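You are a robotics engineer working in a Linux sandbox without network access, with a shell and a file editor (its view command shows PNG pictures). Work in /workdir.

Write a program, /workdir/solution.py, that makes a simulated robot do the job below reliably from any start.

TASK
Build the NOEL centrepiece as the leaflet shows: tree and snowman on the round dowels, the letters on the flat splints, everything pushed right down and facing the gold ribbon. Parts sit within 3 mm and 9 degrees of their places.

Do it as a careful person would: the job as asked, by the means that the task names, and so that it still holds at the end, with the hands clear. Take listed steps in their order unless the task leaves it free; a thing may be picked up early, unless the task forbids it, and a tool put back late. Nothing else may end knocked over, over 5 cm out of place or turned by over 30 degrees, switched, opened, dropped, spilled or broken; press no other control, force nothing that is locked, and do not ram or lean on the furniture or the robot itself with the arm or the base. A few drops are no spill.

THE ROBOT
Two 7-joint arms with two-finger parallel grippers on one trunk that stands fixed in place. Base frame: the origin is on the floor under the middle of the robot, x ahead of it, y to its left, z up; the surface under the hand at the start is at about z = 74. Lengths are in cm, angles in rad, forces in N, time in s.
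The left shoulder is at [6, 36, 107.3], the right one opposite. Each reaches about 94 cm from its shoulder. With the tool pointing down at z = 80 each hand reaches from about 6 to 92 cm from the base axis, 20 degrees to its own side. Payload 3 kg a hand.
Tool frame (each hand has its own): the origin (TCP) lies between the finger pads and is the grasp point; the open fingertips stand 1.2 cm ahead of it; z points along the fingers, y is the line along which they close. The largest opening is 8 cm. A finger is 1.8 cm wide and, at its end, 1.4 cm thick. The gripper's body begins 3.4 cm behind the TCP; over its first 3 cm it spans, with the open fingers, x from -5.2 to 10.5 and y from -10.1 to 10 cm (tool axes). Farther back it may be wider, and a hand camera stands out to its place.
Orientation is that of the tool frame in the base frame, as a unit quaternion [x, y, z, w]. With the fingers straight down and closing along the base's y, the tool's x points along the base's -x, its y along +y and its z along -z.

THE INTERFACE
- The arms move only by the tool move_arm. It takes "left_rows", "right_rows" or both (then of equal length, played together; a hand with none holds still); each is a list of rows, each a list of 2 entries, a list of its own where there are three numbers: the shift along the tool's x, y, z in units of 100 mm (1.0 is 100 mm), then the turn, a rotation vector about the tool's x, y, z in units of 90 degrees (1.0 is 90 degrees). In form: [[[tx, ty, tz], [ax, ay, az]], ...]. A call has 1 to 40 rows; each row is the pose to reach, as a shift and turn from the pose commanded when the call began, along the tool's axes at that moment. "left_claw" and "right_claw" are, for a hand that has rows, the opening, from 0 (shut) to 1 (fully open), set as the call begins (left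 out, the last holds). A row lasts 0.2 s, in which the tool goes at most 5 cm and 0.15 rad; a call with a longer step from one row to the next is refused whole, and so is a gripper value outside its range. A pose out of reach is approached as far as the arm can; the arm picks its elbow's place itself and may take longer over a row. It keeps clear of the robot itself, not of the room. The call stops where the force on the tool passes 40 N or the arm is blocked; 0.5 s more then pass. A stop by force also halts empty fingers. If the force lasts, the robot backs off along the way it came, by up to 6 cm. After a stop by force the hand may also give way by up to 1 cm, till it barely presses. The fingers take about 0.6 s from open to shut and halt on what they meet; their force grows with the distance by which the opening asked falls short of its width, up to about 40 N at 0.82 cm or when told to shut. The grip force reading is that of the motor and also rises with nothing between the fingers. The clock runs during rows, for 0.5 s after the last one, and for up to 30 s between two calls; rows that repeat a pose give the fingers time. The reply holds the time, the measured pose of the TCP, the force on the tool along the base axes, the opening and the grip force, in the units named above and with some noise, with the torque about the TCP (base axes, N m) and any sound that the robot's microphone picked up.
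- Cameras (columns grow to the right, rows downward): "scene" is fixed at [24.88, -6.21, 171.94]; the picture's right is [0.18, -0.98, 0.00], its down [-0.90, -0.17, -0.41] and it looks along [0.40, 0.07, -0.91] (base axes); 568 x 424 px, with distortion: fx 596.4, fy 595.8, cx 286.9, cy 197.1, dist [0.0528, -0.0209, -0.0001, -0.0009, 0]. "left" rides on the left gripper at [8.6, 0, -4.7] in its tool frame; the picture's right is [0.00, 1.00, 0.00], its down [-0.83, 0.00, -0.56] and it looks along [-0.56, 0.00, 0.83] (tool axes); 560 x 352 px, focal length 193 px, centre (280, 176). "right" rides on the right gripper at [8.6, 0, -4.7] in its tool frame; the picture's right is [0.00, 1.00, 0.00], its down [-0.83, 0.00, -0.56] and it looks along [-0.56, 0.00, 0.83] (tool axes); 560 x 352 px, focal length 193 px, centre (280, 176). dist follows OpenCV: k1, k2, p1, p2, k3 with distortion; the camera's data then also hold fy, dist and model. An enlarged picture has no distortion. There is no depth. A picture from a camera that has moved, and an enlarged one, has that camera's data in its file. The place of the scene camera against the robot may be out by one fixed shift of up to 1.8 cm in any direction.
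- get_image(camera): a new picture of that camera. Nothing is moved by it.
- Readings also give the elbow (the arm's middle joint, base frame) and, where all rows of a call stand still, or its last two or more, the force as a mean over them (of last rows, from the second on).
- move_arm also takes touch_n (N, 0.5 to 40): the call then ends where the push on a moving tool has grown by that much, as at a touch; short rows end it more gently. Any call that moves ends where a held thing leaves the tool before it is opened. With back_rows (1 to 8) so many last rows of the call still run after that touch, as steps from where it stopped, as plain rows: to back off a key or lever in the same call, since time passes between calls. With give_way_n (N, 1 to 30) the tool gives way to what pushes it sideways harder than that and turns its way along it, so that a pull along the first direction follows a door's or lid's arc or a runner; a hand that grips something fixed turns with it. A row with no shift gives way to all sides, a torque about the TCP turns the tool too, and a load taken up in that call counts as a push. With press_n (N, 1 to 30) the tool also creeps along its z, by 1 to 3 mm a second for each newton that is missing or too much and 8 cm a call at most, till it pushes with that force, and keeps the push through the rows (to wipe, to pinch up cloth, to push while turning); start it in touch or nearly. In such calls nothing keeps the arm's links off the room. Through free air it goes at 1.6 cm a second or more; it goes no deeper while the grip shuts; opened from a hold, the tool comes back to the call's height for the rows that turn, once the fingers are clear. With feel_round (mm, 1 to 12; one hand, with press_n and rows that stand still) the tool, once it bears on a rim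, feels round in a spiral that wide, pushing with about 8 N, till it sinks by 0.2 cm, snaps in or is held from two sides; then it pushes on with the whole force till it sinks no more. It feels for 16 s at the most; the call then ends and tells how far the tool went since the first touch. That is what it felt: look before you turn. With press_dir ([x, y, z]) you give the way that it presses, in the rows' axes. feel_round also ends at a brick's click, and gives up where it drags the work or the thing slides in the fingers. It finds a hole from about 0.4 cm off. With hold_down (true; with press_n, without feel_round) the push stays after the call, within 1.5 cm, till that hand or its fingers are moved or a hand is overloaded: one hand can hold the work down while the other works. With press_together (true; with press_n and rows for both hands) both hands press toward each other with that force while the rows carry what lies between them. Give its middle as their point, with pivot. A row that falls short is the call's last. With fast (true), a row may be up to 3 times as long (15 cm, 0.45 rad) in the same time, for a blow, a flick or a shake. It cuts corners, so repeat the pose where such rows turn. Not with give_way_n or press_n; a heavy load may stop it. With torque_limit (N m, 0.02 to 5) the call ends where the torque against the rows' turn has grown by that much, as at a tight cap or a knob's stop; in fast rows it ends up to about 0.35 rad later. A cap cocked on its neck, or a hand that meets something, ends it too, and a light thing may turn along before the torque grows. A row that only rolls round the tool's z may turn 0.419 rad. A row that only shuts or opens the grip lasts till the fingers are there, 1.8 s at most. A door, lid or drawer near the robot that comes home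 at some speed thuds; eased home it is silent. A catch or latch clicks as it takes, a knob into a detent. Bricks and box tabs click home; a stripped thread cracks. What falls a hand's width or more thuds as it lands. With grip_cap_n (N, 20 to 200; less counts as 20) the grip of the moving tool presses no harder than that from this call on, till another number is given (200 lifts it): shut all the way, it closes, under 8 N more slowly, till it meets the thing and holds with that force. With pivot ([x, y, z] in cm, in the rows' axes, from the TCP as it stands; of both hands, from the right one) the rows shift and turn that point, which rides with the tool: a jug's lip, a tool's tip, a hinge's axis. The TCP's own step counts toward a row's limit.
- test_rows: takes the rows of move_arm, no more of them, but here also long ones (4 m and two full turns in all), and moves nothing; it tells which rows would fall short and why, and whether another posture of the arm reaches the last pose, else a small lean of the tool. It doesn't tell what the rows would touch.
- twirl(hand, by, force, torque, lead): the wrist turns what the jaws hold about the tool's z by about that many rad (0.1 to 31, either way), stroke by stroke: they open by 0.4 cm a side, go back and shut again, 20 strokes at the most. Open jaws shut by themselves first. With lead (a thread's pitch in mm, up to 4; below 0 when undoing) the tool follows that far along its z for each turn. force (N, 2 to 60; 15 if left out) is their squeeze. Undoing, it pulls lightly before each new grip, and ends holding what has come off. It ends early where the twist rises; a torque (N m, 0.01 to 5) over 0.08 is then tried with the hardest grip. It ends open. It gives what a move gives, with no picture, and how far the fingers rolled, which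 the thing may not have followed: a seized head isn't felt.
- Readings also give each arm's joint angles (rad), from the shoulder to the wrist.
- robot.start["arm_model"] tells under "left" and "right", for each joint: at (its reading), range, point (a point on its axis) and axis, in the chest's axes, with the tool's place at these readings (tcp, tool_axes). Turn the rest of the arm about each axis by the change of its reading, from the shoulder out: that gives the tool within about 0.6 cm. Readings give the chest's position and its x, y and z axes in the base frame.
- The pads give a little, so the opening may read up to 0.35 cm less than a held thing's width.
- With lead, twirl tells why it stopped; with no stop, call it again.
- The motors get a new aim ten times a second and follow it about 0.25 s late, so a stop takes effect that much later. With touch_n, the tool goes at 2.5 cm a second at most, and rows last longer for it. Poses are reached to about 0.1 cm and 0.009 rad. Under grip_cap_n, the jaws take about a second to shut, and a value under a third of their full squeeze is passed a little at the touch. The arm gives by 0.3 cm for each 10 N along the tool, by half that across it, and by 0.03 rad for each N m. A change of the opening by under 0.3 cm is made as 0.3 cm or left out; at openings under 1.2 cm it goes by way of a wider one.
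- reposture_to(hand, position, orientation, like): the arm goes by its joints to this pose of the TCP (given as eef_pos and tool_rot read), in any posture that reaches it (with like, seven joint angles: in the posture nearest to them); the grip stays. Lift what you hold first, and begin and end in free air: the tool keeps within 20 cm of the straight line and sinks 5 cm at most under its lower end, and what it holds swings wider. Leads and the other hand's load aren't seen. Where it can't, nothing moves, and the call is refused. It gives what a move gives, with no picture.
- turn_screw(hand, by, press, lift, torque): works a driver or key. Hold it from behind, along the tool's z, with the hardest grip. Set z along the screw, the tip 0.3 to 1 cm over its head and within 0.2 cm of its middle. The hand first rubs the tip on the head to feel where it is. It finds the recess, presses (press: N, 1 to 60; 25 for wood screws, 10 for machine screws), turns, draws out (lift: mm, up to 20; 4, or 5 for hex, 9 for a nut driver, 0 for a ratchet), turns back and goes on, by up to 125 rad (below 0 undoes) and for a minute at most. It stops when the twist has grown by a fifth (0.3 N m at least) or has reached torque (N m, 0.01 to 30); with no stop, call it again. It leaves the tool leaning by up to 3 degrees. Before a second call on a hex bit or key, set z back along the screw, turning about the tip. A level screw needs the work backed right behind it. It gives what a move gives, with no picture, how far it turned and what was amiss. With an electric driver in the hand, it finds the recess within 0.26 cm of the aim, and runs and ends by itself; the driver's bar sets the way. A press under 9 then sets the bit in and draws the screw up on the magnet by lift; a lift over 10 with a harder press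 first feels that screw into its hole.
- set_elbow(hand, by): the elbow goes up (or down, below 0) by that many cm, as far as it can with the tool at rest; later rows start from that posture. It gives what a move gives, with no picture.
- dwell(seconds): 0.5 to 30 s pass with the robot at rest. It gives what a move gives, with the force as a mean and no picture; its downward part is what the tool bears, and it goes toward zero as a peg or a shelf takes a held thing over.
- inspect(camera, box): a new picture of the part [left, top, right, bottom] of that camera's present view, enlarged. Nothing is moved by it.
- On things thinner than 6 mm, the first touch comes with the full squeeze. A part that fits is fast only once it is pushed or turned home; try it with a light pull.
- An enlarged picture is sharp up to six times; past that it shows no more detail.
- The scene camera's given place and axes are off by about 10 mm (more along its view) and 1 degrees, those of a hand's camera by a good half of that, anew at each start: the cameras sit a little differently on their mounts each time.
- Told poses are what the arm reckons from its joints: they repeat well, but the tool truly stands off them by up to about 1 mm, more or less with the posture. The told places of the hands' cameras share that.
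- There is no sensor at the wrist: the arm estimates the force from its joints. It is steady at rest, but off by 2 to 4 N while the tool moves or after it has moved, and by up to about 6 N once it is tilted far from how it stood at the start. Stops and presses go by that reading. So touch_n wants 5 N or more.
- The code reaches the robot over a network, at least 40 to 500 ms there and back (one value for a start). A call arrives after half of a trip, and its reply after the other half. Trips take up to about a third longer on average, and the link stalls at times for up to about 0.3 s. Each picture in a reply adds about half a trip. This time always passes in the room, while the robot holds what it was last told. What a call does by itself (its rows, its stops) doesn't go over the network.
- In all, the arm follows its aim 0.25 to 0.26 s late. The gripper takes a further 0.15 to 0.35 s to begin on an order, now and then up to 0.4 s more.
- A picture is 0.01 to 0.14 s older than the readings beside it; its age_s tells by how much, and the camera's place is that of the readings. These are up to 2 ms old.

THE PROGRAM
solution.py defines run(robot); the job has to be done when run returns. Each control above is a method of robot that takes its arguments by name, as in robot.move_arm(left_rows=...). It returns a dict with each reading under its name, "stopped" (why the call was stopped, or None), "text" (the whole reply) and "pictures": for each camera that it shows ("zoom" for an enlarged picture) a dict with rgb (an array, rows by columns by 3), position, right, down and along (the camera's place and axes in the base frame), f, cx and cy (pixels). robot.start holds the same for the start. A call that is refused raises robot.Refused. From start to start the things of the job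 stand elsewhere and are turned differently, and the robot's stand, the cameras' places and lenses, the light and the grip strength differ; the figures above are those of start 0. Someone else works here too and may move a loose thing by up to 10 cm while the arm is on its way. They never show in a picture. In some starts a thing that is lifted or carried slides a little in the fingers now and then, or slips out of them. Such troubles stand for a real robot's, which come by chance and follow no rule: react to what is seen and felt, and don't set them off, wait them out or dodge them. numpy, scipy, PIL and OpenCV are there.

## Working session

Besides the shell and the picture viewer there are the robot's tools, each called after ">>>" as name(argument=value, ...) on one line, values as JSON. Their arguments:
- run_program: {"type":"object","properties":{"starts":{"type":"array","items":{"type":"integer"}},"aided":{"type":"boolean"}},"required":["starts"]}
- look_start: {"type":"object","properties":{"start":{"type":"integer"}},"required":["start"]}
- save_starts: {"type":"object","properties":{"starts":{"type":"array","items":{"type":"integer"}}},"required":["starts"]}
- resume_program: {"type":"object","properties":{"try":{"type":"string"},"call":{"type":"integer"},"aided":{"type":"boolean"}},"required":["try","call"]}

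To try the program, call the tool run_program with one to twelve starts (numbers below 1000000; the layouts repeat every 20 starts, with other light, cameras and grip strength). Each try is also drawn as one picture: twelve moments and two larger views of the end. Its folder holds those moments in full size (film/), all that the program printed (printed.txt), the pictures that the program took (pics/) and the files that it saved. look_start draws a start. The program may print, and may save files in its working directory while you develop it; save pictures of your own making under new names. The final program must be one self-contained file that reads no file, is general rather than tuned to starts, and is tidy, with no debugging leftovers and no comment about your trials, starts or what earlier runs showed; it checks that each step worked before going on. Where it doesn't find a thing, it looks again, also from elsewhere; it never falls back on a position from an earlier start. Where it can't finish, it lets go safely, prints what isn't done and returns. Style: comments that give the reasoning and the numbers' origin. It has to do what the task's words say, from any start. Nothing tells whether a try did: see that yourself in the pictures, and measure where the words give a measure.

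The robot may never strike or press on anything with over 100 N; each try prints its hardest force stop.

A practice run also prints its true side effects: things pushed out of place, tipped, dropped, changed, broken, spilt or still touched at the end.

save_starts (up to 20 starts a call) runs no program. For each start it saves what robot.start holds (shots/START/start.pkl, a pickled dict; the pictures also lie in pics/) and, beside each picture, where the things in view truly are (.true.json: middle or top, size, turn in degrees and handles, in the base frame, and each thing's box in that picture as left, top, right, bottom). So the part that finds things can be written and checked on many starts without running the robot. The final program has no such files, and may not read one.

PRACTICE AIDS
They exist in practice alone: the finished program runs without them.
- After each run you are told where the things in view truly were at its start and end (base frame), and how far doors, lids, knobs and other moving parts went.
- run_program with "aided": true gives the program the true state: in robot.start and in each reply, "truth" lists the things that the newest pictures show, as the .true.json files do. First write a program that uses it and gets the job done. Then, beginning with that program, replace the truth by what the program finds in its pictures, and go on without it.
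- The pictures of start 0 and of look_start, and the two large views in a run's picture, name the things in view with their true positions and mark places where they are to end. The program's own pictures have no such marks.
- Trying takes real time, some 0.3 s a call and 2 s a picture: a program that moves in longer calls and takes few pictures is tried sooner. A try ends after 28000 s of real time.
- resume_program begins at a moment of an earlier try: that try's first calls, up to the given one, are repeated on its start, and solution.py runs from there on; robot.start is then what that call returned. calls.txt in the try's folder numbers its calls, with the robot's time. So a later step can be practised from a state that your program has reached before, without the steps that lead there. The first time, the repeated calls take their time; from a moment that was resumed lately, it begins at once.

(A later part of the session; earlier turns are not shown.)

```bash
cd /workdir/dev; sed -n 420,900p src/g_job.py
```

```text
            self.park(giver)
            held = self.in_hand(giver)
            meetings = [(tool, plan) for _, tool, plan in planner.meetings(giver, grip, held)
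                        if id(plan.grip) not in refused]
            for tool, plan in meetings[:90:3]:
                grasp = tool @ held @ plan.grip.tool
                if plan.arm.reaches(grasp @ back, grasp) and giver.reaches(*self.over(giver, tool), tool @ back):
                    break
            else:
                break
            giver.move(*self.over(giver, tool))
            seen = self.in_hand(giver)
            if not plan.arm.reaches(grasp @ back, grasp):
                refused.add(id(plan.grip))
            elif gap(seen, held)[0] < 0.25:
                return plan, giver.measured @ seen @ plan.grip.tool
        raise Mishap("the hands can't meet")

    def hand_over(self, giver):
        """Passes the held part to the other hand, in a grip that has it upright. Returns that hand's plan."""
        plan, grasp = self.present(giver)
        taker, part = plan.arm, plan.part
        # The full squeeze would pull foam out of the other hand, and a slight one would lose it. As far as both
        # close the same way, it is narrow from the giver's squash, and springs back more slowly than it falls.
        shut = min(plan.grip.shut or np.inf, plan.grip.width - 0.5) if part.foam else 0
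        squash = 1 - (giver.width - 0.1) / giver.load.grip.width
        try:
            taker.move(grasp @ pose(EZ * -STAND_OFF), grasp @ pose(EZ * -4), opening=plan.opening)
            taker.move(grasp, step=0.5, touch_n=TOUCH_FORCE)
            taker.close(shut * (1 - squash * (giver.measured[:3, 1] @ grasp[:3, 1]) ** 2), plan.grip.width)
            if not taker.holds():
                raise Mishap("the other hand missed it")
        except Mishap:
            taker.claw(plan.opening)
            self.withdraw(taker)
            raise
        giver.claw(giver.load.grip.width + 2 * LET_GO)
        giver.load, taker.load = None, Load(part, plan.grip, inverse(plan.grip.tool))
        self.withdraw(giver)
        if part.foam and not plan.grip.shut:
            taker.close(0, plan.grip.width)
        self.call(taker)
        self.park(taker)
        self.in_hand(taker)
        return plan

    def withdraw(self, arm):
        """Takes an empty hand back along its fingers, and out of the way."""
        arm.attempt(arm.aim @ pose(EZ * -3), step=0.8)
        arm.attempt(arm.aim @ pose(EZ * (3 - STAND_OFF)))
        self.park(arm)

    def let_go(self, arm, placed):
        part, grip, _ = arm.load
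        arm.claw(grip.width + 2 * LET_GO)
        part.pose, arm.load = placed, None
        arm.move(shifted(arm.aim, EZ * 3), step=0.8)

    def line_up(self, arm, entry):
        """Brings the held part just over an entry. Returns the aim for the tool, in the part's frame.
        The arm stops up to 1 mm off its aim, but by much the same all the way down: that is allowed for."""
        allowance = np.zeros(3)
        for height in (1.2, 0.65, 0.3):
            held = self.in_hand(arm) if height > 0.5 else held
            target = shifted(entry, EZ * height)
            arm.move(shifted(target, allowance) @ inverse(held), step=1.5, touch_n=TOUCH_FORCE)
            allowance += (target - arm.measured @ held)[:3, 3] * (1, 1, 0)
        return inverse(entry) @ shifted(entry, allowance) @ inverse(held)

    def sink(self, arm, goal, tool, way, least):
        """Pushes the held part down its last way to a pose. Returns whether it went at least so far. On a rim
        it rides up in the fingers before the arm feels it, so the picture decides."""
        arm.attempt(at_height(goal @ tool, arm.aim[2, 3]), goal @ tool, step=0.12, touch_n=1.25 * TOUCH_FORCE)
        placed = arm.measured @ self.in_hand(arm, (0, way / 2, way))
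        x, y, z = (placed - goal)[:3, 3]
        return z < way - least and tilt_of(placed) < 0.2 and (np.hypot(x, y) < 0.3 or not arm.load.part.peg)

    def insert(self, plan):
        arm, part, grip, seat = plan.arm, plan.part, plan.grip, plan.goal
        planner, on_dowel = Planner(self.bench, [arm], part), part.peg and part.peg.shape is DOWEL
        for _ in NUDGES:
            hover = shifted(seat @ inverse(arm.load.pose), EZ * (part.depth + 4))
            along, across = NUDGES[part.aims % len(NUDGES)]
            nudge = along * np.cross(EZ, hover[:3, 1]) + across * hover[:3, 1]
            entry = pose(self.sight(arm, part, hover) + nudge * (1, 1, 0), seat[:3, :3])
            self.travel(arm, hover)
            tool = self.line_up(arm, entry)
            # A loose dowel is drawn upright by what goes onto it; a splint stays as it was seen.
            end = seat if on_dowel else at_height(entry, seat[2, 3])
            rise = planner.release(arm, end @ tool, grip, part.slide)[1]
            if rise > part.slide + 0.3:
                raise Mishap("it has slid too far in the fingers")
            part.aims += 1
            if self.sink(arm, shifted(entry, -EZ * 0.55), tool, 0.55, 0.2):
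                # Squashed foam has a narrow hole, and would jam on the peg and ride up in a light grip.
                if grip.shut and arm.width < grip.width - 0.45:
                    arm.claw(grip.width - 0.3)
                # Where the hand has room, go 1 mm past the seat: the arm's give makes that 3 N.
                last = shifted(end, EZ * (min(rise, part.slide) or -0.1))
                arm.attempt(last @ tool, step=0.25, touch_n=1.5 * TOUCH_FORCE)
                # What is not well in its hole would topple. What pinches its peg drops on as it springs back,
                # and must not be lifted off a dowel: that would come along.
                if on_dowel or self.sink(arm, last, tool, part.depth if part.peg else 1.0, 0.35):
                    return self.let_go(arm, end)
            arm.move(at_height(arm.aim, hover[2, 3]), step=1.0)
            self.in_hand(arm)
        raise Mishap("it won't go on")

    def adjust(self, plan):
        """Turns a part that is on its peg and pushes it down, in a grip too loose to narrow its hole."""
        arm, part, grip = plan.arm, plan.part, plan.grip
        self.approach(plan)
        arm.close(grip.width - 0.35 if part.foam else 0, grip.width)
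        arm.load = Load(part, grip, inverse(arm.measured) @ part.pose)
        aside = (part.pose - plan.goal)[:3, 3] * (1, 1, 0)
        goal = shifted(plan.goal, EZ * (plan.rise or -0.1) + aside) @ inverse(arm.load.pose)
        # Turned on what lies under it, it would take that along.
        lifted = shifted(arm.aim, EZ * 0.15)
        arm.attempt(lifted, at_height(goal, lifted[2, 3]), goal, step=0.25, touch_n=1.5 * TOUCH_FORCE)
        self.let_go(arm, plan.goal)

    def put_right(self, part):
        """Adjusts a part, without lifting off what may sit on it. If there is no way,
        it stays where it is good enough; else it may have been misjudged."""
        plan = next(filter(None, map(self.feasible, Planner(self.bench, self.arms, part).strokes())), None)
        part.adjustments += 1
        if not plan or part.adjustments > 5:
            part.most_turn = MOST_TURN
        if not self.bench.faults(part):
            part.done = True
        elif plan:
            self.adjust(plan)
        else:
            part.lose()

    def set_down(self, plan):
        arm, goal = plan.arm, shifted(plan.goal, EZ * plan.rise)
        for _ in ("across", "down"):
            self.travel(arm, goal @ inverse(arm.load.pose))
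        tool = goal @ inverse(self.in_hand(arm))
        arm.move(at_height(tool, arm.aim[2, 3]), shifted(tool, EZ * 0.8), step=1.5, touch_n=TOUCH_FORCE)
        arm.attempt(tool, step=0.15, touch_n=TOUCH_FORCE)
        self.let_go(arm, plan.goal)
        plan.part.moved = True

    def drag(self, part):
        """Slides a part into the open. Returns whether there was a way. Foam clings to the ground as much
        as to the fingers, so it has to be pushed; the rest goes under the fingertips."""
        planner, pushed = Planner(self.bench, self.arms, part), part.foam
        for arm, tool, shift in itertools.islice(planner.pushes() if pushed else planner.drags(), 0, 100, 5):
            self.call(arm)
            way = self.over(arm, shifted(tool, EZ * HOVER))
            if arm.reaches(*way, tool, shifted(tool, shift)):
                arm.move(*way, opening=0)
                views = [arm.picture(around(apply(part.pose, part.shape.corners), 1.5))]
                seen = inverse(part.pose) @ tool
                if not self.bench.refit(part, views):
                    raise Mishap("it has moved")
                tool = pose((part.pose @ seen)[:3, 3], tool[:3, :3])
                arm.move(at_height(tool, arm.aim[2, 3]), shifted(tool, EZ * 0.6), step=1.0, touch_n=TOUCH_FORCE)
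                if pushed:
                    arm.attempt(tool, shifted(tool, shift), step=0.2, touch_n=TOUCH_FORCE)
                else:
                    arm.attempt(shifted(tool, EZ * -0.3), step=0.06, touch_n=TOUCH_FORCE)
                    arm.attempt(arm.aim, arm.aim, shifted(arm.aim, shift), step=0.2, press_n=TOUCH_FORCE)
                part.drags.append((part.place(), unit(shift)))
                part.lose()
                part.moved = False
                arm.move(shifted(arm.aim, EZ * 3), step=0.5)
                return True
        return False

    def put_away(self, arm):
        """Puts the held part back where it stood, or stands it on a free spot, or else lays it there."""
        part, grip, held = arm.load
        planner = Planner(self.bench, [arm], part)
        spots = planner.free_spots(16)  # after a hand-over, the nearest ones may be out of this arm's reach
        # Each goal has its cost, and how far the part may fall. In a pitched grip a finger meets the board first.
        goals = [(0, part.origin, 0)] if part.origin is not None else []
        goals += [(cost + 0.1 * k, goal, fall) for k, spot in enumerate(spots) for goal in planner.stood_on(spot)
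                  for cost, fall in ((0.5, 0), (4, 0.5)) if part.stances]
        goals += [(9 + 0.1 * k, part.shape.set_on(spot, axes), 1.5)
                  for k, spot in enumerate(spots) for axes in turns_about_z(DOWN @ held[:3, :3], 8)]
        releases = [(cost, goal, *planner.release(arm, goal @ inverse(held), grip, fall)) for cost, goal, fall in goals]
        self.call(arm)
        for plan in by_cost(Plan(cost + more, arm, part, grip, 0, None, goal, rise)
                            for cost, goal, more, rise in releases):
            tool = shifted(plan.goal, EZ * plan.rise) @ inverse(held)
            if arm.reaches(*self.over(arm, tool), tool):
                return self.set_down(plan)
        raise Mishap("there is no place to put it")

    @staticmethod
    def give_up_load(arm):
        arm.load.part.last_place = arm.measured[:3, 3]
        arm.claw(arm.load.grip.width + 2 * LET_GO)
        arm.load = None

    def recover(self):
        """After a mishap: lifts the hands clear and frees them."""
        for arm in self.arms:
            for again in (False, True):
                if arm.load and not arm.holds():
                    self.give_up_load(arm)
                with contextlib.suppress(Mishap):
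                    arm.attempt(*self.over(arm, arm.aim))
                    if again and (arm.load or arm.twist() > 0.45):
                        self.park(arm)
                    if arm.load:
                        self.put_away(arm)
            if arm.load:  # there is no proper place for it: let go as low as there is room
                room = -self.bench.relief().rise(apply(arm.aim, bulk(arm, arm.load)), 1.0) - GAP
                with contextlib.suppress(Mishap):
                    arm.attempt(shifted(arm.aim, EZ * -max(room, 0)), step=1.5, touch_n=TOUCH_FORCE)
                self.give_up_load(arm)

    # ------------------------------------------------------------ the whole

    def carry_out(self, plan):
        self.pick(plan)
        if plan.goal is plan.start:
            plan = self.hand_over(plan.arm)
            if plan.part.foam:  # a squash that suits a hand-over is too deep for its hole
                return self.put_away(plan.arm)
        if gap(plan.goal, self.bench.seat(plan.part))[0] < 0.01:
            self.insert(plan)
        else:
            self.set_down(plan)

    def step(self, part):
        """Does the next thing for a part, as it stands now. The next step checks that."""
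        bench = self.bench
        if not bench.threaded(part) and (part.ball or part.steps > 1):
            self.study(part)
        if bench.threaded(part):
            self.examine(part)
        if part.done:
            return
        if bench.threaded(part):
            return self.put_right(part)
        plan = self.next_step(part)
        if not plan:
            plan = self.clearing(part, np.inf)  # more than one neighbour may have to go
            if part.fallen() and not (plan and part.vain_ways()) and self.drag(part):
                return
        if not plan:
            raise Mishap("there is no room for a grip")
        try:
            self.carry_out(plan)
        except Mishap:
            plan.part.doubt(plan.grip)
            raise

    @contextlib.contextmanager
    def working_on(self, part):
        try:
            yield
        except Mishap as mishap:
            print(f"{part.name}: {mishap}")
            self.recover()

    def build(self, parts):
        """Works on the first part that isn't done, until all are. Returns whether they are."""
        while part := next((part for part in parts if not part.done), None):
            part.steps += 1
            with self.working_on(part):
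                if part.steps > MOST_STEPS or not self.find_missing():
                    return False
                self.step(part)
        return True

    def finish(self, parts):
        """Builds parts, until a look at all of them finds nothing amiss. Returns whether it came to that.
        They sit loosely, so a push on the plinth may shake them, and turning a ball turns the one on it."""
        for _ in range(5):
            if not self.build(parts):
                return False
            for part in (part for part in reversed(parts) if part.peg):  # each may hide those under it
                part.done, part.most_turn, part.steps = False, MOST_TURN, 0
                with self.working_on(part):
                    self.examine(part)
            if all(part.done for part in parts):
                return True
        return False

    def work(self):
        try:
            self.prepare()
            # The snowman is easier to put right before the letters stand in front of it.
            if self.finish([part for part in self.bench.parts if part.shape.paint != "red"]):
                self.finish(self.bench.parts)
            for arm in self.arms:
                self.park(arm)
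        except Mishap as mishap:
            print(f"Stopped: {mishap}")
        undone = [part.name for part in self.bench.parts if not part.done] if self.bench else ["all"]
        print("Not done: " + ", ".join(undone) if undone else "The centrepiece is built.")


def run(robot):
    Job(robot).work()
```

```bash
cd /workdir/dev; cat src/a_head.py; cat src/e_bench.py
```

```text
"""Builds the NOEL centrepiece in the leaflet's order."""
import contextlib
import copy
import itertools
from collections import namedtuple

import cv2
import numpy as np
from scipy import linalg, ndimage
from scipy.optimize import least_squares
from scipy.spatial import ConvexHull, KDTree
from scipy.spatial.transform import Rotation

# ---------------------------------------------------------------- geometry
# Lengths are in cm. A pose is a 4 x 4 matrix.

EX, EY, EZ = np.eye(3)


def unit(v):
    return np.asarray(v, float) / max(np.linalg.norm(v), 1e-12)


def turn(rotvec):
    return Rotation.from_rotvec(np.asarray(rotvec, float)).as_matrix()


def rotvec_of(matrix):
    return Rotation.from_matrix(matrix[:3, :3]).as_rotvec()


def pose(place=(0, 0, 0), axes=None):
    result = np.eye(4)
    result[:3, 3] = place
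    if axes is not None:
        result[:3, :3] = axes
    return result


def squared(p):
    """The pose with its axes made square again, after rounding or many products."""
    return pose(p[:3, 3], turn(rotvec_of(p)))


def inverse(p):
    return pose(-p[:3, :3].T @ p[:3, 3], p[:3, :3].T)


def apply(p, points):
    return np.asarray(points, float) @ p[:3, :3].T + p[:3, 3]


def shifted(p, shift):
    return pose(p[:3, 3] + np.asarray(shift, float), p[:3, :3])


def at_height(p, z):
    return shifted(p, EZ * (z - p[2, 3]))


def wrap(angle):
    return (angle + np.pi) % (2 * np.pi) - np.pi


def swing(a, b):
    """The shortest turn, as a rotation vector, that takes direction a to direction b."""
    axis = np.cross(a, b)
    if np.linalg.norm(axis) < 1e-9:
        axis = np.cross(a, EX if abs(a[0]) < 0.9 else EY) * 1e-9
    return unit(axis) * np.arctan2(np.linalg.norm(axis), np.dot(a, b))


def tilt_of(p):
    """How far a part's own z leans from upright."""
    return np.arccos(np.clip(p[2, 2], -1, 1))


def yaw_of(p):
    """A part's turn about the vertical, once its lean is taken out."""
    upright = turn(swing(p[:3, 2], EZ)) @ p[:3, :3]
    return np.arctan2(upright[1, 0], upright[0, 0])


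def gap(a, b):
    """The distance and the angle between two poses."""
    return np.linalg.norm(a[:3, 3] - b[:3, 3]), np.linalg.norm(rotvec_of(a[:3, :3] @ b[:3, :3].T))
# ---------------------------------------------------------------- what is on the table

UPRIGHT = [np.eye(3)]
LEANING = UPRIGHT + turns_about_z(turn(EX * 0.42), 8)  # a flat part may lie across the board's edge
ALL_ROUND = np.arange(24) * np.pi / 12
ACROSS, ALONG = (np.pi / 2, -np.pi / 2), (0, np.pi)  # closing on a part's front and back, or on its sides
PITCHES = np.radians((0, 12, -12, 24, -24, 36, -36, 48, -48, 58, -58))
HOLE_DEPTH = 2.1
# A ball rests, and is held, as if it had facets: between its flat ends five rings of eight.
FACET_TILTS = np.radians((39, 64, 90, 116, 141))
FACETS = lathe([(np.sin(tilt), -np.cos(tilt)) for tilt in FACET_TILTS], 8)
MOST_TURN = 0.15  # the task's 9 degrees, less what a fit may be out

Grip = namedtuple("Grip", "tool width shut cost")  # the tool's pose in the part's frame


def grips(point, bearings, width, squash=None, cost=0.0, facing=0.0, pitches=PITCHES, short=0.0):
    """Ways to close across a width with the pads' middle at a point of a part, or so far short of it.
    Foam is squashed by so much; without a squash the jaws shut with their least force. Facing
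    is the cost of a camera that can't see the part's front."""
    found = []
    for bearing, pitch in itertools.product(bearings, pitches):
        axes = turn(EZ * bearing) @ turn(EY * pitch) @ DOWN
        found.append(Grip(pose(point - (PAD_MIDDLE + short) * axes[:, 2], axes), width, width - squash if squash else 0,
                          cost + facing * (1 - np.cos(bearing)) / 2))
    return found


def any_way(point, bearings, width, squash=None, cost=0.0, short=0.0):
    """Grips from all round their closing line, for a part that has fallen. Where it lies aslant,
    one finger would reach the ground first, so there are also some with just the fingertips."""
    return [grip for less in (0, 0.4)
            for grip in grips(point, bearings, width, squash, cost + 2 * less, pitches=ALL_ROUND, short=short + less)]


def along_line(point, line, *details):
    """The same for a closing line that need not be level in the part's frame."""
    return [grip._replace(tool=pose(point, turn(swing(EY, line))) @ grip.tool)
            for grip in any_way(np.zeros(3), (0,), *details)]


class Thing:
    """Something to be found in the pictures. Its pose is None as long as that is unknown."""

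    def __init__(self, name, shape, stances):
        self.name, self.shape, self.stances = name, shape, stances
        self.pose = self.last_place = None
        self.mirages = []  # places where it seemed to be, until a closer look

    def place(self):
        """Where its middle is, or was last."""
        return self.last_place if self.pose is None else apply(self.pose, self.shape.middle)

    def lose(self):
        self.last_place, self.pose = self.place(), None


class Part(Thing):
    """A piece of the kit. Its seat is in the plinth's frame, on a peg or in a hole. It fits in
    that many turns (symmetry), and may be let go that far over its seat to slide down (slide).
    Its grips serve to seat it, its spare grips only to take it up and pass it on."""

    def __init__(self, name, shape, stances, symmetry, holds, spares, seat, peg=None, slide=0.0, foam=True):
        super().__init__(name, shape, stances)
        self.symmetry, self.grips, self.spares, self.seat = symmetry, holds, spares, np.asarray(seat, float)
        self.peg, self.slide, self.foam = peg, slide, foam
        self.height, self.ball = shape.corners[:, 2].max(), shape.paint == "white"
        # How far it travels from its first touch of the peg or the hole to its seat.
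        self.depth = peg.seat[2] + peg.height - self.seat[2] if peg else HOLE_DEPTH
        self.done = self.moved = False
        self.most_turn = 0.07 if self.ball else 0.11  # later work may turn it, and bar the way to a ball
        self.origin = None  # where it last stood on the board
        self.steps = self.aims = self.adjustments = 0
        self.drags = []  # from where it has been dragged, and which way

    def turns(self, placed):
        """The poses that look the same as this one."""
        return [pose(placed[:3, 3], placed[:3, :3] @ axes) for axes in turns_about_z(np.eye(3), self.symmetry)]

    def end_for_end(self, placed):
        """A stick looks the same that way round, too."""
        return placed @ pose(EZ * self.height, turn(EY * np.pi))

    def forgo(self, grip):
        """Drops a grip that has failed; there are many like it."""
        self.grips, self.spares = ([other for other in group if other is not grip]
                                   for group in (self.grips, self.spares))

    def doubt(self, grip):
        """Makes all grips dearer that are turned like one that came to grief, so that a fault doesn't repeat itself."""
        self.grips, self.spares = ([other._replace(cost=other.cost + 0.4 * (gap(other.tool, grip.tool)[1] < 0.1))
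                                    for other in group] for group in (self.grips, self.spares))

    def vain_ways(self):
        """The ways it has been dragged without leaving its place."""
        return [way for place, way in self.drags if np.linalg.norm(place - self.place()) < 0.5]

    def fallen(self):
        return tilt_of(self.pose) > (0.3 if self.ball else 0.6)


def tier(name, shape, level, dowel):
    # The pads have to reach the rim, which is only 0.7 high. A deep squash squeezes big round
    # parts out sideways, so these get about 3 N. The palm meets the dowel before the lower tiers
    # are down: once they are 1.5 cm on, they slide the rest.
    width = 2 * shape.corners[:, 0].max()
    squash = min(0.18 * width, 0.8) if width > 3 else None
    holds = grips(EZ * 1.2, ALL_ROUND, width, squash) + grips(EZ * 1.45, ALL_ROUND, width, squash, 0.5)
    spares = any_way(EZ * 0.1, ALL_ROUND, width, squash or 0.5)
    return Part(name, shape, LEANING, 24, holds, spares, HOLES[0] + EZ * level, dowel, slide=7.3 - level)


def ball(name, shape, level, dowel, slide):
    """A ball is held across its middle. Fallen, any two opposite facets will do."""
    middle, width = shape.pieces[0].middle, 2 * shape.corners[:, 1].max()
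    # The squeeze turns it to the nearest eighth of a turn from its front. With another part on it,
    # only the fingertips get at it, from far aside: that will do to turn it.
    holds = [grip for k, bearing in enumerate(ALL_ROUND)
             for cost, pitches, short in ((0, PITCHES, 0), (5, PITCHES[-2:], 0.8))
             for grip in grips(middle, [bearing], width, 1.0, cost + 2 * (k % 3 > 0), 0.8, pitches, short)]
    spares = [grip for line in FACETS for grip in along_line(middle, line, width, 1.0, 0.5 * abs(line[2]))]
    if shape is HEAD:  # the nose has to be between the pads, or beside them
        holds, spares = ([grip for grip in group if abs(grip.tool[0, 1]) < 0.72 or abs(grip.tool[0, 0]) > 0.55]
                         for group in (holds, spares))
    return Part(name, shape, UPRIGHT, 1, holds, spares, HOLES[1] + EZ * level, dowel, slide=slide)


def letter(name, shape, symmetry, splint, tops, sides, hidden=0.0):
    """A letter is seated by its faces at one of its tops. Its slot is only a fifth wider than the splint,
    so the squash has to be slight. Under whole pads the foam then yields at 2 N and creeps out; with its
    top edge on the pads it keeps its shape, and is held with 5 N. By its sides (middle, height, width)
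    it holds only with a squash that shortens its slot too much, unless they are close together.
    Hidden is the cost of a camera on its left, where a neighbour may be in the way."""
    holds = [grip for u, z, (bearing, cost) in itertools.product(tops, (5.6, 5.9), zip(ACROSS, (0, hidden)))
             for grip in grips((0, -u, z), [bearing], 2.0, 0.15, cost + 0.2 * abs(u) + z - 5.6)]
    inside = shape.core[np.unique(shape.core[:, 1:].round(), axis=0, return_index=True)[1]]
    spares = [grip for _, y, z in inside if z < 3 for grip in any_way((0, y, z), ACROSS, 2.0, 0.6)]
    spares += [grip for u in tops for line in (EZ, -EZ) for grip in along_line((0, -u, 3.1), line, 6.2, 0.85, 0.6, 0.3)]
    for u, z, width in sides:
        holds += grips((0, -u, z), ALONG, width, 0.15, 0.6, 0.5) if width < 3 else []
        spares += any_way((0, -u, z), ALONG, width, 0.85 if width > 3 else 0.45, 0.3, short=0.3)
    stances = turns_about_z(np.eye(3), 30 // symmetry, 2 * np.pi / symmetry)
    return Part(name, shape, stances, symmetry, holds, spares, splint.seat + EZ * HOLE_DEPTH, splint)


def stick(name, shape, symmetry, holds, heights, hole, slide):
    """Where it lies, the fingertips stop over it and feel the rest of their way down."""
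    spares = [grip for z in heights for bearings, width in zip((ACROSS, ALONG), np.ptp(shape.corners, axis=0))
              for grip in grips(EZ * z, bearings, width, pitches=ACROSS, short=1.05)]
    return Part(name, shape, [], symmetry, holds, spares, hole - EZ * HOLE_DEPTH, slide=slide, foam=False)


def kit():
    """The parts in the leaflet's order. Among the splints and the letters that is free: the palm
    has no room beside the snowman, so the splint and the letter there are held by their sides,
    which needs an empty rack for the one and no neighbour for the other."""
    dowels = [stick(f"the {name}'s dowel", DOWEL, 24, grips(EZ * 8.8, ALL_ROUND, 0.6), (3.5, 5, 2), hole, 0.5)
              for name, hole in zip(("tree", "snowman"), HOLES)]
    splint_holds = grips(EZ * 3.0, ACROSS, 0.3) + grips(EZ * 3.0, ALONG, 0.8, cost=0.8)
    n, o, e, l = (stick(f"the {name}'s splint", SPLINT, 2, splint_holds, (0.4,), hole, 0.6)
                  for name, hole in zip("NOEL", HOLES[2:]))
    tiers = [tier(f"the {size} tier", shape, 2 * k, dowels[0])
             for k, (size, shape) in enumerate(zip(("largest", "large", "small", "smallest"), TIERS))]
    star = Part("the star", STAR, turns_about_z(np.eye(3), 12, np.pi), 2,
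                [grip for y, z in ((0, 3.2), (0, 3.7), (0.7, 3.4), (-0.7, 3.4))
                 for grip in grips((0, y, z), ACROSS, 1.0, cost=abs(y) + z - 3.2)],
                any_way(EZ * 0.7, np.add.outer(ALONG, (0, 0.1, -0.1)).ravel(), 2.24, short=0.35)
                + any_way(EZ * 0.2, ACROSS, 2.0, cost=0.3),
                HOLES[0] + EZ * 8, dowels[0], foam=False)
    body, head = ball("the body", BODY, 0, dowels[1], 4.0), ball("the head", HEAD, 4.5, dowels[1], 0.5)
    # The full squeeze would shrink the hat's hole to under 1 mm round the dowel's point; 3 N hold it well.
    # Pitched, a finger's corner would press on the brim from the lower hold.
    hat = Part("the hat", HAT, LEANING, 24,
               grips(EZ * 1.4, ALL_ROUND, 2.22, 0.35, pitches=[0]) + grips(EZ * 1.7, ALL_ROUND, 2.22, 0.35, 0.2),
               any_way(EZ * -0.25, ALL_ROUND, 3.4, 0.7) + any_way(EZ * 1.6, ALL_ROUND, 2.22, cost=0.2),
               HOLES[1] + EZ * 8, dowels[1])
    return [*dowels, *tiers, star, body, head, hat, o, n, e, l,
            letter("the N", LETTER_N, 1, n, (0, 3.6), ((1.8, 5.0, 5.1), (1.8, 1.5, 5.1))),
            letter("the L", LETTER_L, 1, l, (-1.4,), ((-1.4, 5.2, 1.6), (0, 0.75, 4.4), (-1.4, 2.6, 1.6))),
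            letter("the O", LETTER_O, 2, o, (0, -0.8, 0.8), ((0, 4.0, 5.1), (0, 2.2, 5.1))),
            letter("the E", LETTER_E, 1, e, (0, -1.35, 1.35), ((0, 5.3, 4.5), (0, 0.75, 4.5)), 0.6)]


def overlap(a, b):
    """Whether two (shape, pose) pairs claim the same room. A thin shape also fits just inside
    the edge of a thick one of its paint, as a splint does in its rack."""
    (one, here), (other, there) = a, b
    middle = apply(inverse(there) @ here, one.middle)
    if np.linalg.norm(middle - other.middle) > one.radius + other.radius:
        return False
    return (other.holds(apply(inverse(there) @ here, one.core)) or one.holds(apply(inverse(here) @ there, other.core))
            or len(one.pieces) == 1 and any(piece.paint == one.paint and piece.distance(middle) < 0.05
                                            for piece in other.pieces))


class Bench:
    """Where everything stands, as last seen."""
    CELL = 0.3
    SURE = 0.45  # a shape is there if this share of its edges shows; chance gives up to about a third

    def __init__(self, plinth):
        self.frame = pose(plinth[:3, 3], turn(EZ * yaw_of(plinth)))
        self.parts = kit()
        self.leaflet = Thing("the leaflet", LEAFLET, [turn(EZ * yaw) for yaw in np.radians(np.arange(-21, 22, 1.5))])
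        stances = turns_about_z(np.eye(3), 18, np.pi)
        # Each rack with what it holds and where.
        self.racks = [(Thing("the dowels' rack", DOWEL_RACK, stances), DOWEL, (1.92, -1.92)),
                      (Thing("the splints' rack", SPLINT_RACK, stances), SPLINT, (-3.9, -1.3, 1.3, 3.9))]
        self.things = [self.leaflet, *(rack for rack, _, _ in self.racks), *self.parts]

    def solids(self, *but):
        """The shape and pose of all that is known."""
        return [(BOARD, self.frame), (PLINTH, self.frame)] + [
            (thing.shape, thing.pose) for thing in self.things if thing.pose is not None and thing not in but]

    def relief(self, *but):
        return Relief(self.solids(*but), self.frame[2, 3] + TABLE_TOP)

    def off_board(self, points):
        """How far points lie outside the board, seen from above; below 0 if they are over it."""
        return np.max(np.abs(apply(inverse(self.frame), points)[..., :2] - (3, 0)) - (15, 38), -1)

    def cells(self, low, high, cell):
        """Points on the table, the board and the plinth, in a rectangle of the plinth's frame."""
        grid = np.mgrid[low[0]:high[0]:cell, low[1]:high[1]:cell, :1].reshape(3, -1).T
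        off_board, off_plinth = self.off_board(apply(self.frame, grid)), np.max(np.abs(grid[:, :2]) - (6.2, 12.8), 1)
        levels = ((TABLE_TOP, off_board > -1), (BOARD_TOP, (off_board < 1) & (off_plinth > 0)), (0, off_plinth < 1))
        return apply(self.frame, np.vstack([grid[where] + EZ * z for z, where in levels]))

    def seat(self, part):
        return self.frame @ pose(part.seat)

    def loose(self, thing):
        """Whether a thing is known to stand free on the table."""
        return thing.stances and thing.pose is not None and not (thing in self.parts and self.threaded(thing))

    def loose_near(self, part, distance):
        return [other for other in self.parts
                if other is not part and self.loose(other) and np.linalg.norm(other.place() - part.place()) < distance]

    def turned(self, part):
        """How far a part is from facing the ribbon."""
        return min(abs(wrap(yaw_of(p) - yaw_of(self.frame))) for p in part.turns(part.pose)) if part.symmetry < 3 else 0

    def threaded(self, part):
        """Whether a part is on its peg or in its hole. A letter that is back to front has to come off again."""
        x, y, z = apply(inverse(self.frame), part.pose[:3, 3]) - part.seat
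        return (np.hypot(x, y) < 0.7 and -0.5 < z < part.depth - 0.2 and tilt_of(part.pose) < 0.35
                and (part.shape.paint != "red" or self.turned(part) < 1))

    def fit(self, thing, guess, views, **options):
        return fit(thing.shape, guess, views, self.solids(thing, self.leaflet)[1:], **options)

    def rests(self, shape, placed, relief):
        """Whether a shape lies on what is under it, with its weight between the points that bear."""
        points = apply(placed, shape.skin)
        gaps = points[:, 2] - relief.heights(points, 0.125)
        bearing = points[gaps < max(gaps.min(), -0.2) + 0.25] - points.mean(0)
        return gaps.min() < 0.5 and (bearing @ lathe([(1, 0)], 12).T).max(0).min() > -0.15

    def guesses(self, thing, cells, views):
        """Rough poses, in batches from the likely to the unlikely. A part that has gone from where it was
        may have fallen on any side, or against something, and seldom lands far off."""
        shape, standing = thing.shape, search(thing.shape, thing.stances, cells, views)
        if thing not in self.parts or thing.last_place is None or thing.ball:
            yield standing
            return
        near = np.linalg.norm((cells - thing.last_place)[:, :2], axis=1) < 18
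        lying = stances_on(resting_sides(shape), shape, thing.symmetry)
        yield standing + search(shape, lying, cells[near], views)
        yield search(shape, stances_on(spiral(80), shape, thing.symmetry), cells[near], views)
        yield search(shape, lying, cells[~near], views)

    def candidates(self, thing, cells, views):
        """Scored poses for a thing that clash with nothing known."""
        shape, relief, found = thing.shape, self.relief(), []
        for batch in self.guesses(thing, cells, views):
            for guess in batch:
                chosen = best_views(views, apply(guess, shape.middle))
                placed, score, seen = self.fit(thing, guess, chosen, spread=(0.5, 0.5, 0.5, 0.2, 0.2, 0.2))
                score -= 0.15 * (not self.rests(shape, placed, relief))
                if (score > self.SURE and seen > 3 * shape.radius
                        and not any(overlap((shape, placed), solid) for solid in self.solids())
                        and not any(np.linalg.norm(apply(placed, shape.middle) - place) < 1
                                    for place in thing.mirages)):
                    found.append((score, thing, placed))
            if any(entry[0] > 1.6 * self.SURE for entry in found):
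                break
        return sorted(found, key=lambda entry: -entry[0])[:6]

    def find_leaflet(self, views):
        cells = self.cells((24, -20), (44, 20), 0.5)
        fits = [fit(LEAFLET, guess, views, reaches=(1, 0.6, 0.3, 0.2), spread=(1, 1, 0.1, 0.005, 0.005, 0.05))
                for guess in search(LEAFLET, self.leaflet.stances, cells, views, tile=40)]
        placed, score, _ = max(fits, key=lambda entry: entry[1], default=(None, 0, 0))
        if score > self.SURE:
            self.leaflet.pose = placed

    def find_in_racks(self, views):
        for rack, shape, places in self.racks:
            sticks = [part for part in self.parts if part.shape is shape]
            # The sticks stand on the board, whose height is known better than a rack's.
            level = self.frame[2, 3] + BOARD_TOP
            for guess in (at_height(rack.pose, level) @ pose((0, y, 0)) for y in places if rack.pose is not None):
                missing = next((part for part in sticks if part.pose is None), None)
                if missing and not any(part.pose is not None and overlap((shape, guess), (shape, part.pose))
                                       for part in sticks):
                    placed, score, _ = self.fit(missing, guess, best_views(views, apply(guess, shape.middle)),
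                                                spread=(0.1, 0.1, 0.02, 0.04, 0.04, 0.05), pivot=np.zeros(3))
                    if score > self.SURE:
                        missing.pose = placed

    def find_on_seats(self, views):
        """A part that was lost sight of may be on its seat after all."""
        for part in self.parts:
            if part.pose is None and part.last_place is not None and (not part.peg or part.peg.done):
                chosen = best_views(views, apply(self.seat(part), part.shape.middle))
                fits = [self.fit(part, shifted(self.seat(part), EZ * z), chosen,
                                 spread=(0.2, 0.2, 0.3, 0.05, 0.05, 0.15))
                        for z in np.arange(0, part.depth, 0.5)]
                placed, score, seen = max(fits, key=lambda entry: entry[1])
                if score > 1.3 * self.SURE and seen > 3 * part.shape.radius:
                    part.pose = self.refined(part, placed, chosen)[0]

    def find(self, views):
        """Looks for all that is missing. A small letter or tier also fits on a bigger one, so things of
        one paint are shared out among their candidates together."""
        if self.leaflet.pose is None:
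            self.find_leaflet(views)
        # Whatever moved one thing may have moved others. Past 35 cm a view is out by more than they may have.
        for thing in filter(self.loose, self.things[1:]):
            near = [view for view in best_views(views, thing.place()) if view.scale(thing.place()) > view.f / 35]
            self.refit(thing, near * (len(near) > 1), False)
        self.find_on_seats(views)
        self.find_in_racks(views)
        missing = [thing for thing in self.things[1:]
                   if thing.pose is None and (thing.stances or thing.last_place is not None)]
        ground = self.cells((-18, -50), (32, 50), self.CELL)
        tops = np.c_[ground[:, :2], self.relief(self.leaflet).heights(ground)]  # what falls may land on another thing
        ground = np.vstack([ground, tops[tops[:, 2] > ground[:, 2] + 1]])
        for paint in dict.fromkeys(thing.shape.paint for thing in missing):
            cells = painted_cells(paint, ground, views, self.CELL, self.solids())
            options = [self.candidates(thing, cells, views) for thing in missing if thing.shape.paint == paint]
            shares = ([entry for entry in share if entry]
                      for share in itertools.product(*([*o, None] for o in options)))
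            for share in sorted(shares, key=lambda share: -sum(entry[0] for entry in share)):
                if not any(overlap((a.shape, here), (b.shape, there))
                           for (_, a, here), (_, b, there) in itertools.combinations(share, 2)):
                    for _, thing, placed in share:
                        thing.pose = placed
                    break
        for thing in (thing for thing in missing if thing.pose is not None):
            thing.pose = self.settled(thing, self.refined(thing, thing.pose, best_views(views, thing.place()))[0])
        self.find_in_racks(views)

    def refined(self, thing, placed, views):
        """A pose that is nearly right, fitted closely, and its score."""
        def closely(guess):
            return self.fit(thing, guess, views, reaches=(0.25, 0.15, 0.1),
                            spread=(0.2, 0.2, 0.2, 0.1, 0.1, 0.1), slack=0.03)[:2]

        shape = thing.shape
        if shape.paint == "red":  # half a turn out, a letter still fits with two thirds of its edges
            twins = [closely(placed @ pose(shape.middle, turn(half)) @ pose(-shape.middle))
                     for half in np.pi * np.eye(3)]
            placed = max((placed, closely(placed)[1] + 0.03), *twins, key=lambda entry: entry[1])[0]
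        if shape.paint in ("white", "red"):  # a ball over its hole is on its dowel
            placed = best_turn(shape, placed, views, self.solids(thing),
                               np.hypot(*(placed - self.seat(thing))[:2, 3]) < 0.7)
        return closely(placed)

    @staticmethod
    def settled(thing, placed):
        """A thing that seems to lean by under 7 degrees stands upright. A round one that doesn't is taken to
        have its y axis level, as its grips are laid out from there; a ball, the nearest line through two facets."""
        if not thing.stances and placed[2, 2] < 0:
            placed = thing.end_for_end(placed)
        axes, up, ball = placed[:3, :3], placed[:3, 2], thing.shape.paint == "white"
        if tilt_of(placed) < 0.12:
            axes = turn(EZ * yaw_of(placed))
        elif getattr(thing, "symmetry", 1) > 2 or ball and abs(up[2]) < 0.9:
            level = unit(np.cross(EZ, up + 1e-6 * EX))
            choices = np.c_[np.cross(level, up), level, up] @ turns_about_z(np.eye(3), 8 if ball else 1)
            axes = choices[np.argmax(choices[:, :, 0] @ axes[:, 0])]
        pivot = thing.shape.pieces[0].middle if ball else thing.shape.middle
        return squared(pose(apply(placed, pivot), axes) @ pose(-pivot))

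    def refit(self, thing, views, close=True):
        """Fits a thing where it last stood. Returns whether it is there; one that is hidden is taken to be."""
        # One picture can't tell how far off a splint is, so that stays near the place that several gave it.
        shifts = (0.1, 0.1, 0.1) if thing.shape is SPLINT else (0.3, 0.3, 0.07)
        placed, score, seen = self.fit(thing, thing.pose, views, spread=(*shifts, 0.03, 0.03, 0.1), slack=0.02)
        if seen > 2 * thing.shape.radius:
            if score < 0.75 * self.SURE:
                thing.lose()
            elif close or gap(placed, thing.pose)[0] > 0.3:
                thing.pose = placed
        return thing.pose is not None

    def faults(self, part):
        """What is wrong with a part's pose. A fit may be out by 2 mm, and nothing on its peg is as far off as 3."""
        off = apply(inverse(self.frame), part.place()) - part.seat - part.shape.middle
        checks = {"not pushed down": abs(off[2]) > 0.3, "off its place": np.hypot(*off[:2]) > 0.45,
                  "turned": self.turned(part) > part.most_turn, "leaning": tilt_of(part.pose) > 0.14}
        return [text for text, wrong in checks.items() if wrong]
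```

```bash
cd /workdir/dev; cat src/d_arm.py; awk 'length>120{print FILENAME": "FNR}' src/*.py
```

```text
# ---------------------------------------------------------------- the arms

DOWN = np.diag([-1.0, 1.0, -1.0])  # fingers straight down, closing along the base's y
# A hand camera in its tool frame, from the robot's data. Columns: right, down, along.
MOUNT = pose((8.58, 0, -4.63), np.array([[0, 1, 0], [-0.8268, 0, -0.5625], [-0.5625, 0, 0.8268]]).T)
CAMERA_F, CAMERA_SIZE = 193.4, (560, 352)
FULL_OPENING, MOST_ROWS = 8.0, 40
STEEPEST = 1.1  # leaning further at the table, the hand would bring the forearm down among the things
UNTWISTED = [0, -0.8, 0, 2.65, 0, 1.3, 0]  # joint angles with the hand pointing down near the shoulder

Load = namedtuple("Load", "part grip pose")  # what a hand holds, how, and its pose in the tool frame


class Mishap(Exception):
    """A step did not go as planned."""


def tool_pose(place, yaw=0.0, lean=(0, 0, 0)):
    """The tool pointing down, turned by yaw about the vertical, then leaned by a rotation vector."""
    return pose(place, turn(lean) @ turn(EZ * yaw) @ DOWN)


def yaw_and_lean(tool):
    lean = swing(-EZ, tool[:3, 2])
    flat = turn(-lean) @ tool[:3, :3] @ DOWN
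    return np.arctan2(flat[1, 0], flat[0, 0]), lean


class Arm:
    """One arm with its camera. Rows are relative to the commanded pose, which no reading
    gives, so that pose is tracked here as the aim."""

    def __init__(self, robot, name, both):
        self.robot, self.name, self.both = robot, name, both
        self.side = 1 if name == "left" else -1
        self.shoulder = np.array([6.0, 36.0 * self.side, 107.3])
        self.mount, self.gains = MOUNT, np.ones(3)  # the camera's true mount and white, once calibrated
        self.trim = np.eye(4)  # from the TCP's reading to the TCP that goes with the camera's told place
        self.load = None
        self.read(robot.start)
        self.aim = self.measured

    def read(self, reply):
        axes = Rotation.from_quat(reply[self.name + "_tool_rot"]).as_matrix()
        self.measured = pose(reply[self.name + "_eef_pos"], axes) @ self.trim
        self.joints = np.array(reply[self.name + "_joint angles"])
        self.force = np.array(reply[self.name + "_contact_force"])
        self.width, self.squeeze = reply[self.name + "_gripper_width"], reply[self.name + "_grasp_force"]

    def wrist_yaw(self, tool):
        """The tool's yaw, unwrapped to what the last joint can reach, and the margin to that
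        joint's stops. The joint reads about the yaw less the bearing from the shoulder, and
        runs from -3.65 to 2.08 rad (mirrored in the two arms)."""
        away = tool[:3, 3] - self.shoulder
        middle = np.arctan2(away[1], away[0]) - self.side * 0.785
        off = wrap(yaw_and_lean(tool)[0] - middle)
        return middle + off, 2.86 - abs(off)

    def stretch(self, tool):
        """How far the wrist is from the shoulder. By the arm's model it lies 21 cm behind the TCP
        and 8.8 cm off the tool's axis, on the arm's side."""
        away = apply(tool, EZ * -21) - self.shoulder
        return np.hypot(away @ tool[:3, 2], np.linalg.norm(np.cross(away, tool[:3, 2])) - 8.8)

    def strain(self, tool, steepest=STEEPEST, leeway=0.5):
        """A cost for leaning the tool and for nearing a joint's stop. The elbow is straight at a stretch
        of 72 cm and shut at 21; there the arm swings into a posture that reaches less."""
        margin, lean, stretch = self.wrist_yaw(tool)[1], np.arccos(np.clip(-tool[2, 2], -1, 1)), self.stretch(tool)
        if margin < 0.1 or lean > steepest or not 23 < stretch < 70:
            return np.inf
        return (2 * max(leeway - margin, 0) - 0.02 * margin + 0.1 * max(stretch - 60, 28 - stretch, 0) + 0.01 * stretch
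                + 1.5 * lean ** 2)

    def between(self, start, goals, step=4.0, turn_step=0.13):
        """Poses on straight lines from start through the goals, turning the way round that the wrist allows."""
        poses = []
        for a, b in zip([start, *goals], goals):
            ends = np.array([(*p[:3, 3], self.wrist_yaw(p)[0], *yaw_and_lean(p)[1]) for p in (a, b)])
            change = ends[1] - ends[0]
            angle = abs(change[3]) + np.linalg.norm(change[4:])
            count = int(np.ceil(max(np.linalg.norm(change[:3]) / step, angle / turn_step, 1e-6)))
            poses += [tool_pose(v[:3], v[3], v[4:]) for v in np.linspace(*ends, count + 1)[1:]]
        return poses

    def rows(self, poses):
        rows, turned = [], np.zeros(3)
        for step in (self.trim @ inverse(self.aim) @ p @ inverse(self.trim) for p in poses):
            # Past half a turn, the rotation vector has to run on rather than flip.
            short = rotvec_of(step)
            turned = min((short, short - 2 * np.pi * unit(short)), key=lambda v: np.linalg.norm(v - turned))
            rows.append([list(step[:3, 3] / 10), list(turned / (np.pi / 2))])
        return {self.name + "_rows": rows}

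    def reaches(self, *goals, least_stretch=22.5):
        """Whether the arm can follow straight lines through the goals."""
        if min(map(self.stretch, self.between(self.aim, goals, 3, 0.3))) < min(least_stretch, self.stretch(self.aim)):
            return False
        try:
            return "fall short" not in self.robot.test_rows(**self.rows(self.between(self.aim, goals, 20, 0.7)))["text"]
        except self.robot.Refused:
            return False

    def twist(self):
        """Where the upper arm passes the vertical, the joints at its two ends wind up against each other,
        by up to about 0.8 rad; a long lean does that to the forearm. Wound up, they meet their stops early."""
        return np.abs(self.joints[[2, 4]]).max()

    def untwist(self, goal):
        """Goes to a pose in free air by the joints, with the elbow up."""
        told = goal @ inverse(self.trim)
        try:
            reply = self.robot.reposture_to(hand=self.name, position=list(told[:3, 3]), like=UNTWISTED,
                                            orientation=list(Rotation.from_matrix(told[:3, :3]).as_quat()))
        except self.robot.Refused:
            return
        for arm in self.both:
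            arm.read(reply)
            arm.aim = arm.measured

    def play(self, poses, **options):
        """One call through the poses. Returns why it stopped, or None."""
        try:
            reply = self.robot.move_arm(**self.rows(poses), **options)
        except self.robot.Refused as refusal:
            raise Mishap(f"a move was refused ({refusal})")
        for arm in self.both:
            arm.read(reply)
            # After a stop, and at rest in free air, the commanded pose is the measured one.
            if reply["stopped"] or gap(poses[0], poses[-1])[0] > 2 and "touch_n" not in options:
                arm.aim = arm.measured
            elif arm is self:
                arm.aim = poses[-1]
        distance, angle = gap(poses[-1], self.measured)
        return reply["stopped"] or ("the arm fell short" if distance > 1 or angle > 0.05 else None)

    def attempt(self, *goals, step=4.0, opening=None, **options):
        """Moves along straight lines through the goals. Returns why it stopped, or None."""
        if opening is not None:
            options[self.name + "_claw"] = float(opening / FULL_OPENING)
        poses = [*self.between(self.aim, goals, step), goals[-1]]  # the repeat lets it settle
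        alarms = 0
        while poses:
            why = self.play(poses[:MOST_ROWS], **options)
            if not why:
                poses = poses[MOST_ROWS:]
            elif "left the tool" in why and alarms < 10 and (not self.load or self.holds()):
                # Foam that settles in the jaws is reported as lost, too: go on from here.
                nearest = np.argmin([np.dot(gap(self.aim, p), (1, 10)) for p in poses[:MOST_ROWS]])
                poses, alarms = self.between(self.aim, [*poses[nearest + 1:], poses[-1]], step), alarms + 1
            else:
                return why
        return None

    def move(self, *goals, **options):
        why = self.attempt(*goals, **options)
        if why:
            raise Mishap(why)

    def wait(self):
        self.read(self.robot.dwell(seconds=0.5))

    def claw(self, opening, cap=200, rest=2):
        """Sets the fingers, which start up to 0.75 s late and take up to 1 s. Returns whether they
        came to rest for that many half seconds: on foam they overshoot and may hunt."""
        self.play([self.aim] * 4, **{self.name + "_claw": float(opening / FULL_OPENING)}, grip_cap_n=cap)
        widths = [self.width]
        for _ in range(3 * rest):
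            self.wait()
            widths.append(self.width)
            if len(widths) > rest and np.ptp(widths[-rest - 1:]) < 0.08:
                return True
        return False

    def close(self, opening, width):
        """Closes on a width to an opening, or shut. Returns whether the fingers came to rest."""
        # Closing, they may stop 1.5 mm past their aim; opening, they don't. So a slight squash is reached from below.
        if 0 < width - opening < 0.2:
            self.claw(opening - 0.35)
        # Only the wooden sticks are under 1 cm. With the full squeeze, a jam is felt before they slip.
        return self.claw(opening, rest=5) if opening else self.claw(0, cap=200 if width < 1 else 20)

    def holds(self):
        """Whether the fingers press on something. Empty, they read under 0.3 N unless they are shut."""
        for _ in range(3):
            if self.squeeze > 0.6 and self.width > 0.08:
                return True
            self.wait()
        return False

    def view(self, reply, camera):
        """The view in a reply. Hand and eye have to agree, so the readings are trimmed to it."""
        view = View(reply["pictures"][camera], self)
        change = inverse(self.measured) @ view.tool
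        self.trim, self.aim, self.measured = squared(self.trim @ change), squared(self.aim @ change), view.tool
        return view

    def picture(self, points=None):
        """A picture, enlarged to the given points if there are any."""
        if points is None:
            return self.view(self.robot.get_image(camera=self.name), self.name)
        seen = apply(inverse(self.measured @ self.mount), points)
        size = np.array(CAMERA_SIZE, float)
        pixels = np.clip(CAMERA_F * seen[:, :2] / np.maximum(seen[:, 2:], 1) + size / 2, 0, size)
        low, high = pixels.min(0), pixels.max(0)
        half = size / 2 * np.clip(((high - low) / size).max(), 1 / 6, 1)  # sharp up to six times
        middle = np.clip((low + high) / 2, half, size - half)
        window = [int(round(v)) for v in (*(middle - half), *(middle + half))]
        return self.view(self.robot.inspect(camera=self.name, box=window), "zoom")

    def panorama(self):
        """The camera's whole view at twice the size, from its four quarters."""
        width, height = CAMERA_SIZE[0] // 2, CAMERA_SIZE[1] // 2
        quarters = [self.robot.inspect(camera=self.name, box=[x, y, x + width, y + height])["pictures"]["zoom"]
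                    for y in (0, height) for x in (0, width)]
        return View({**quarters[0], "rgb": stitch([quarter["rgb"] for quarter in quarters])}, self)
```

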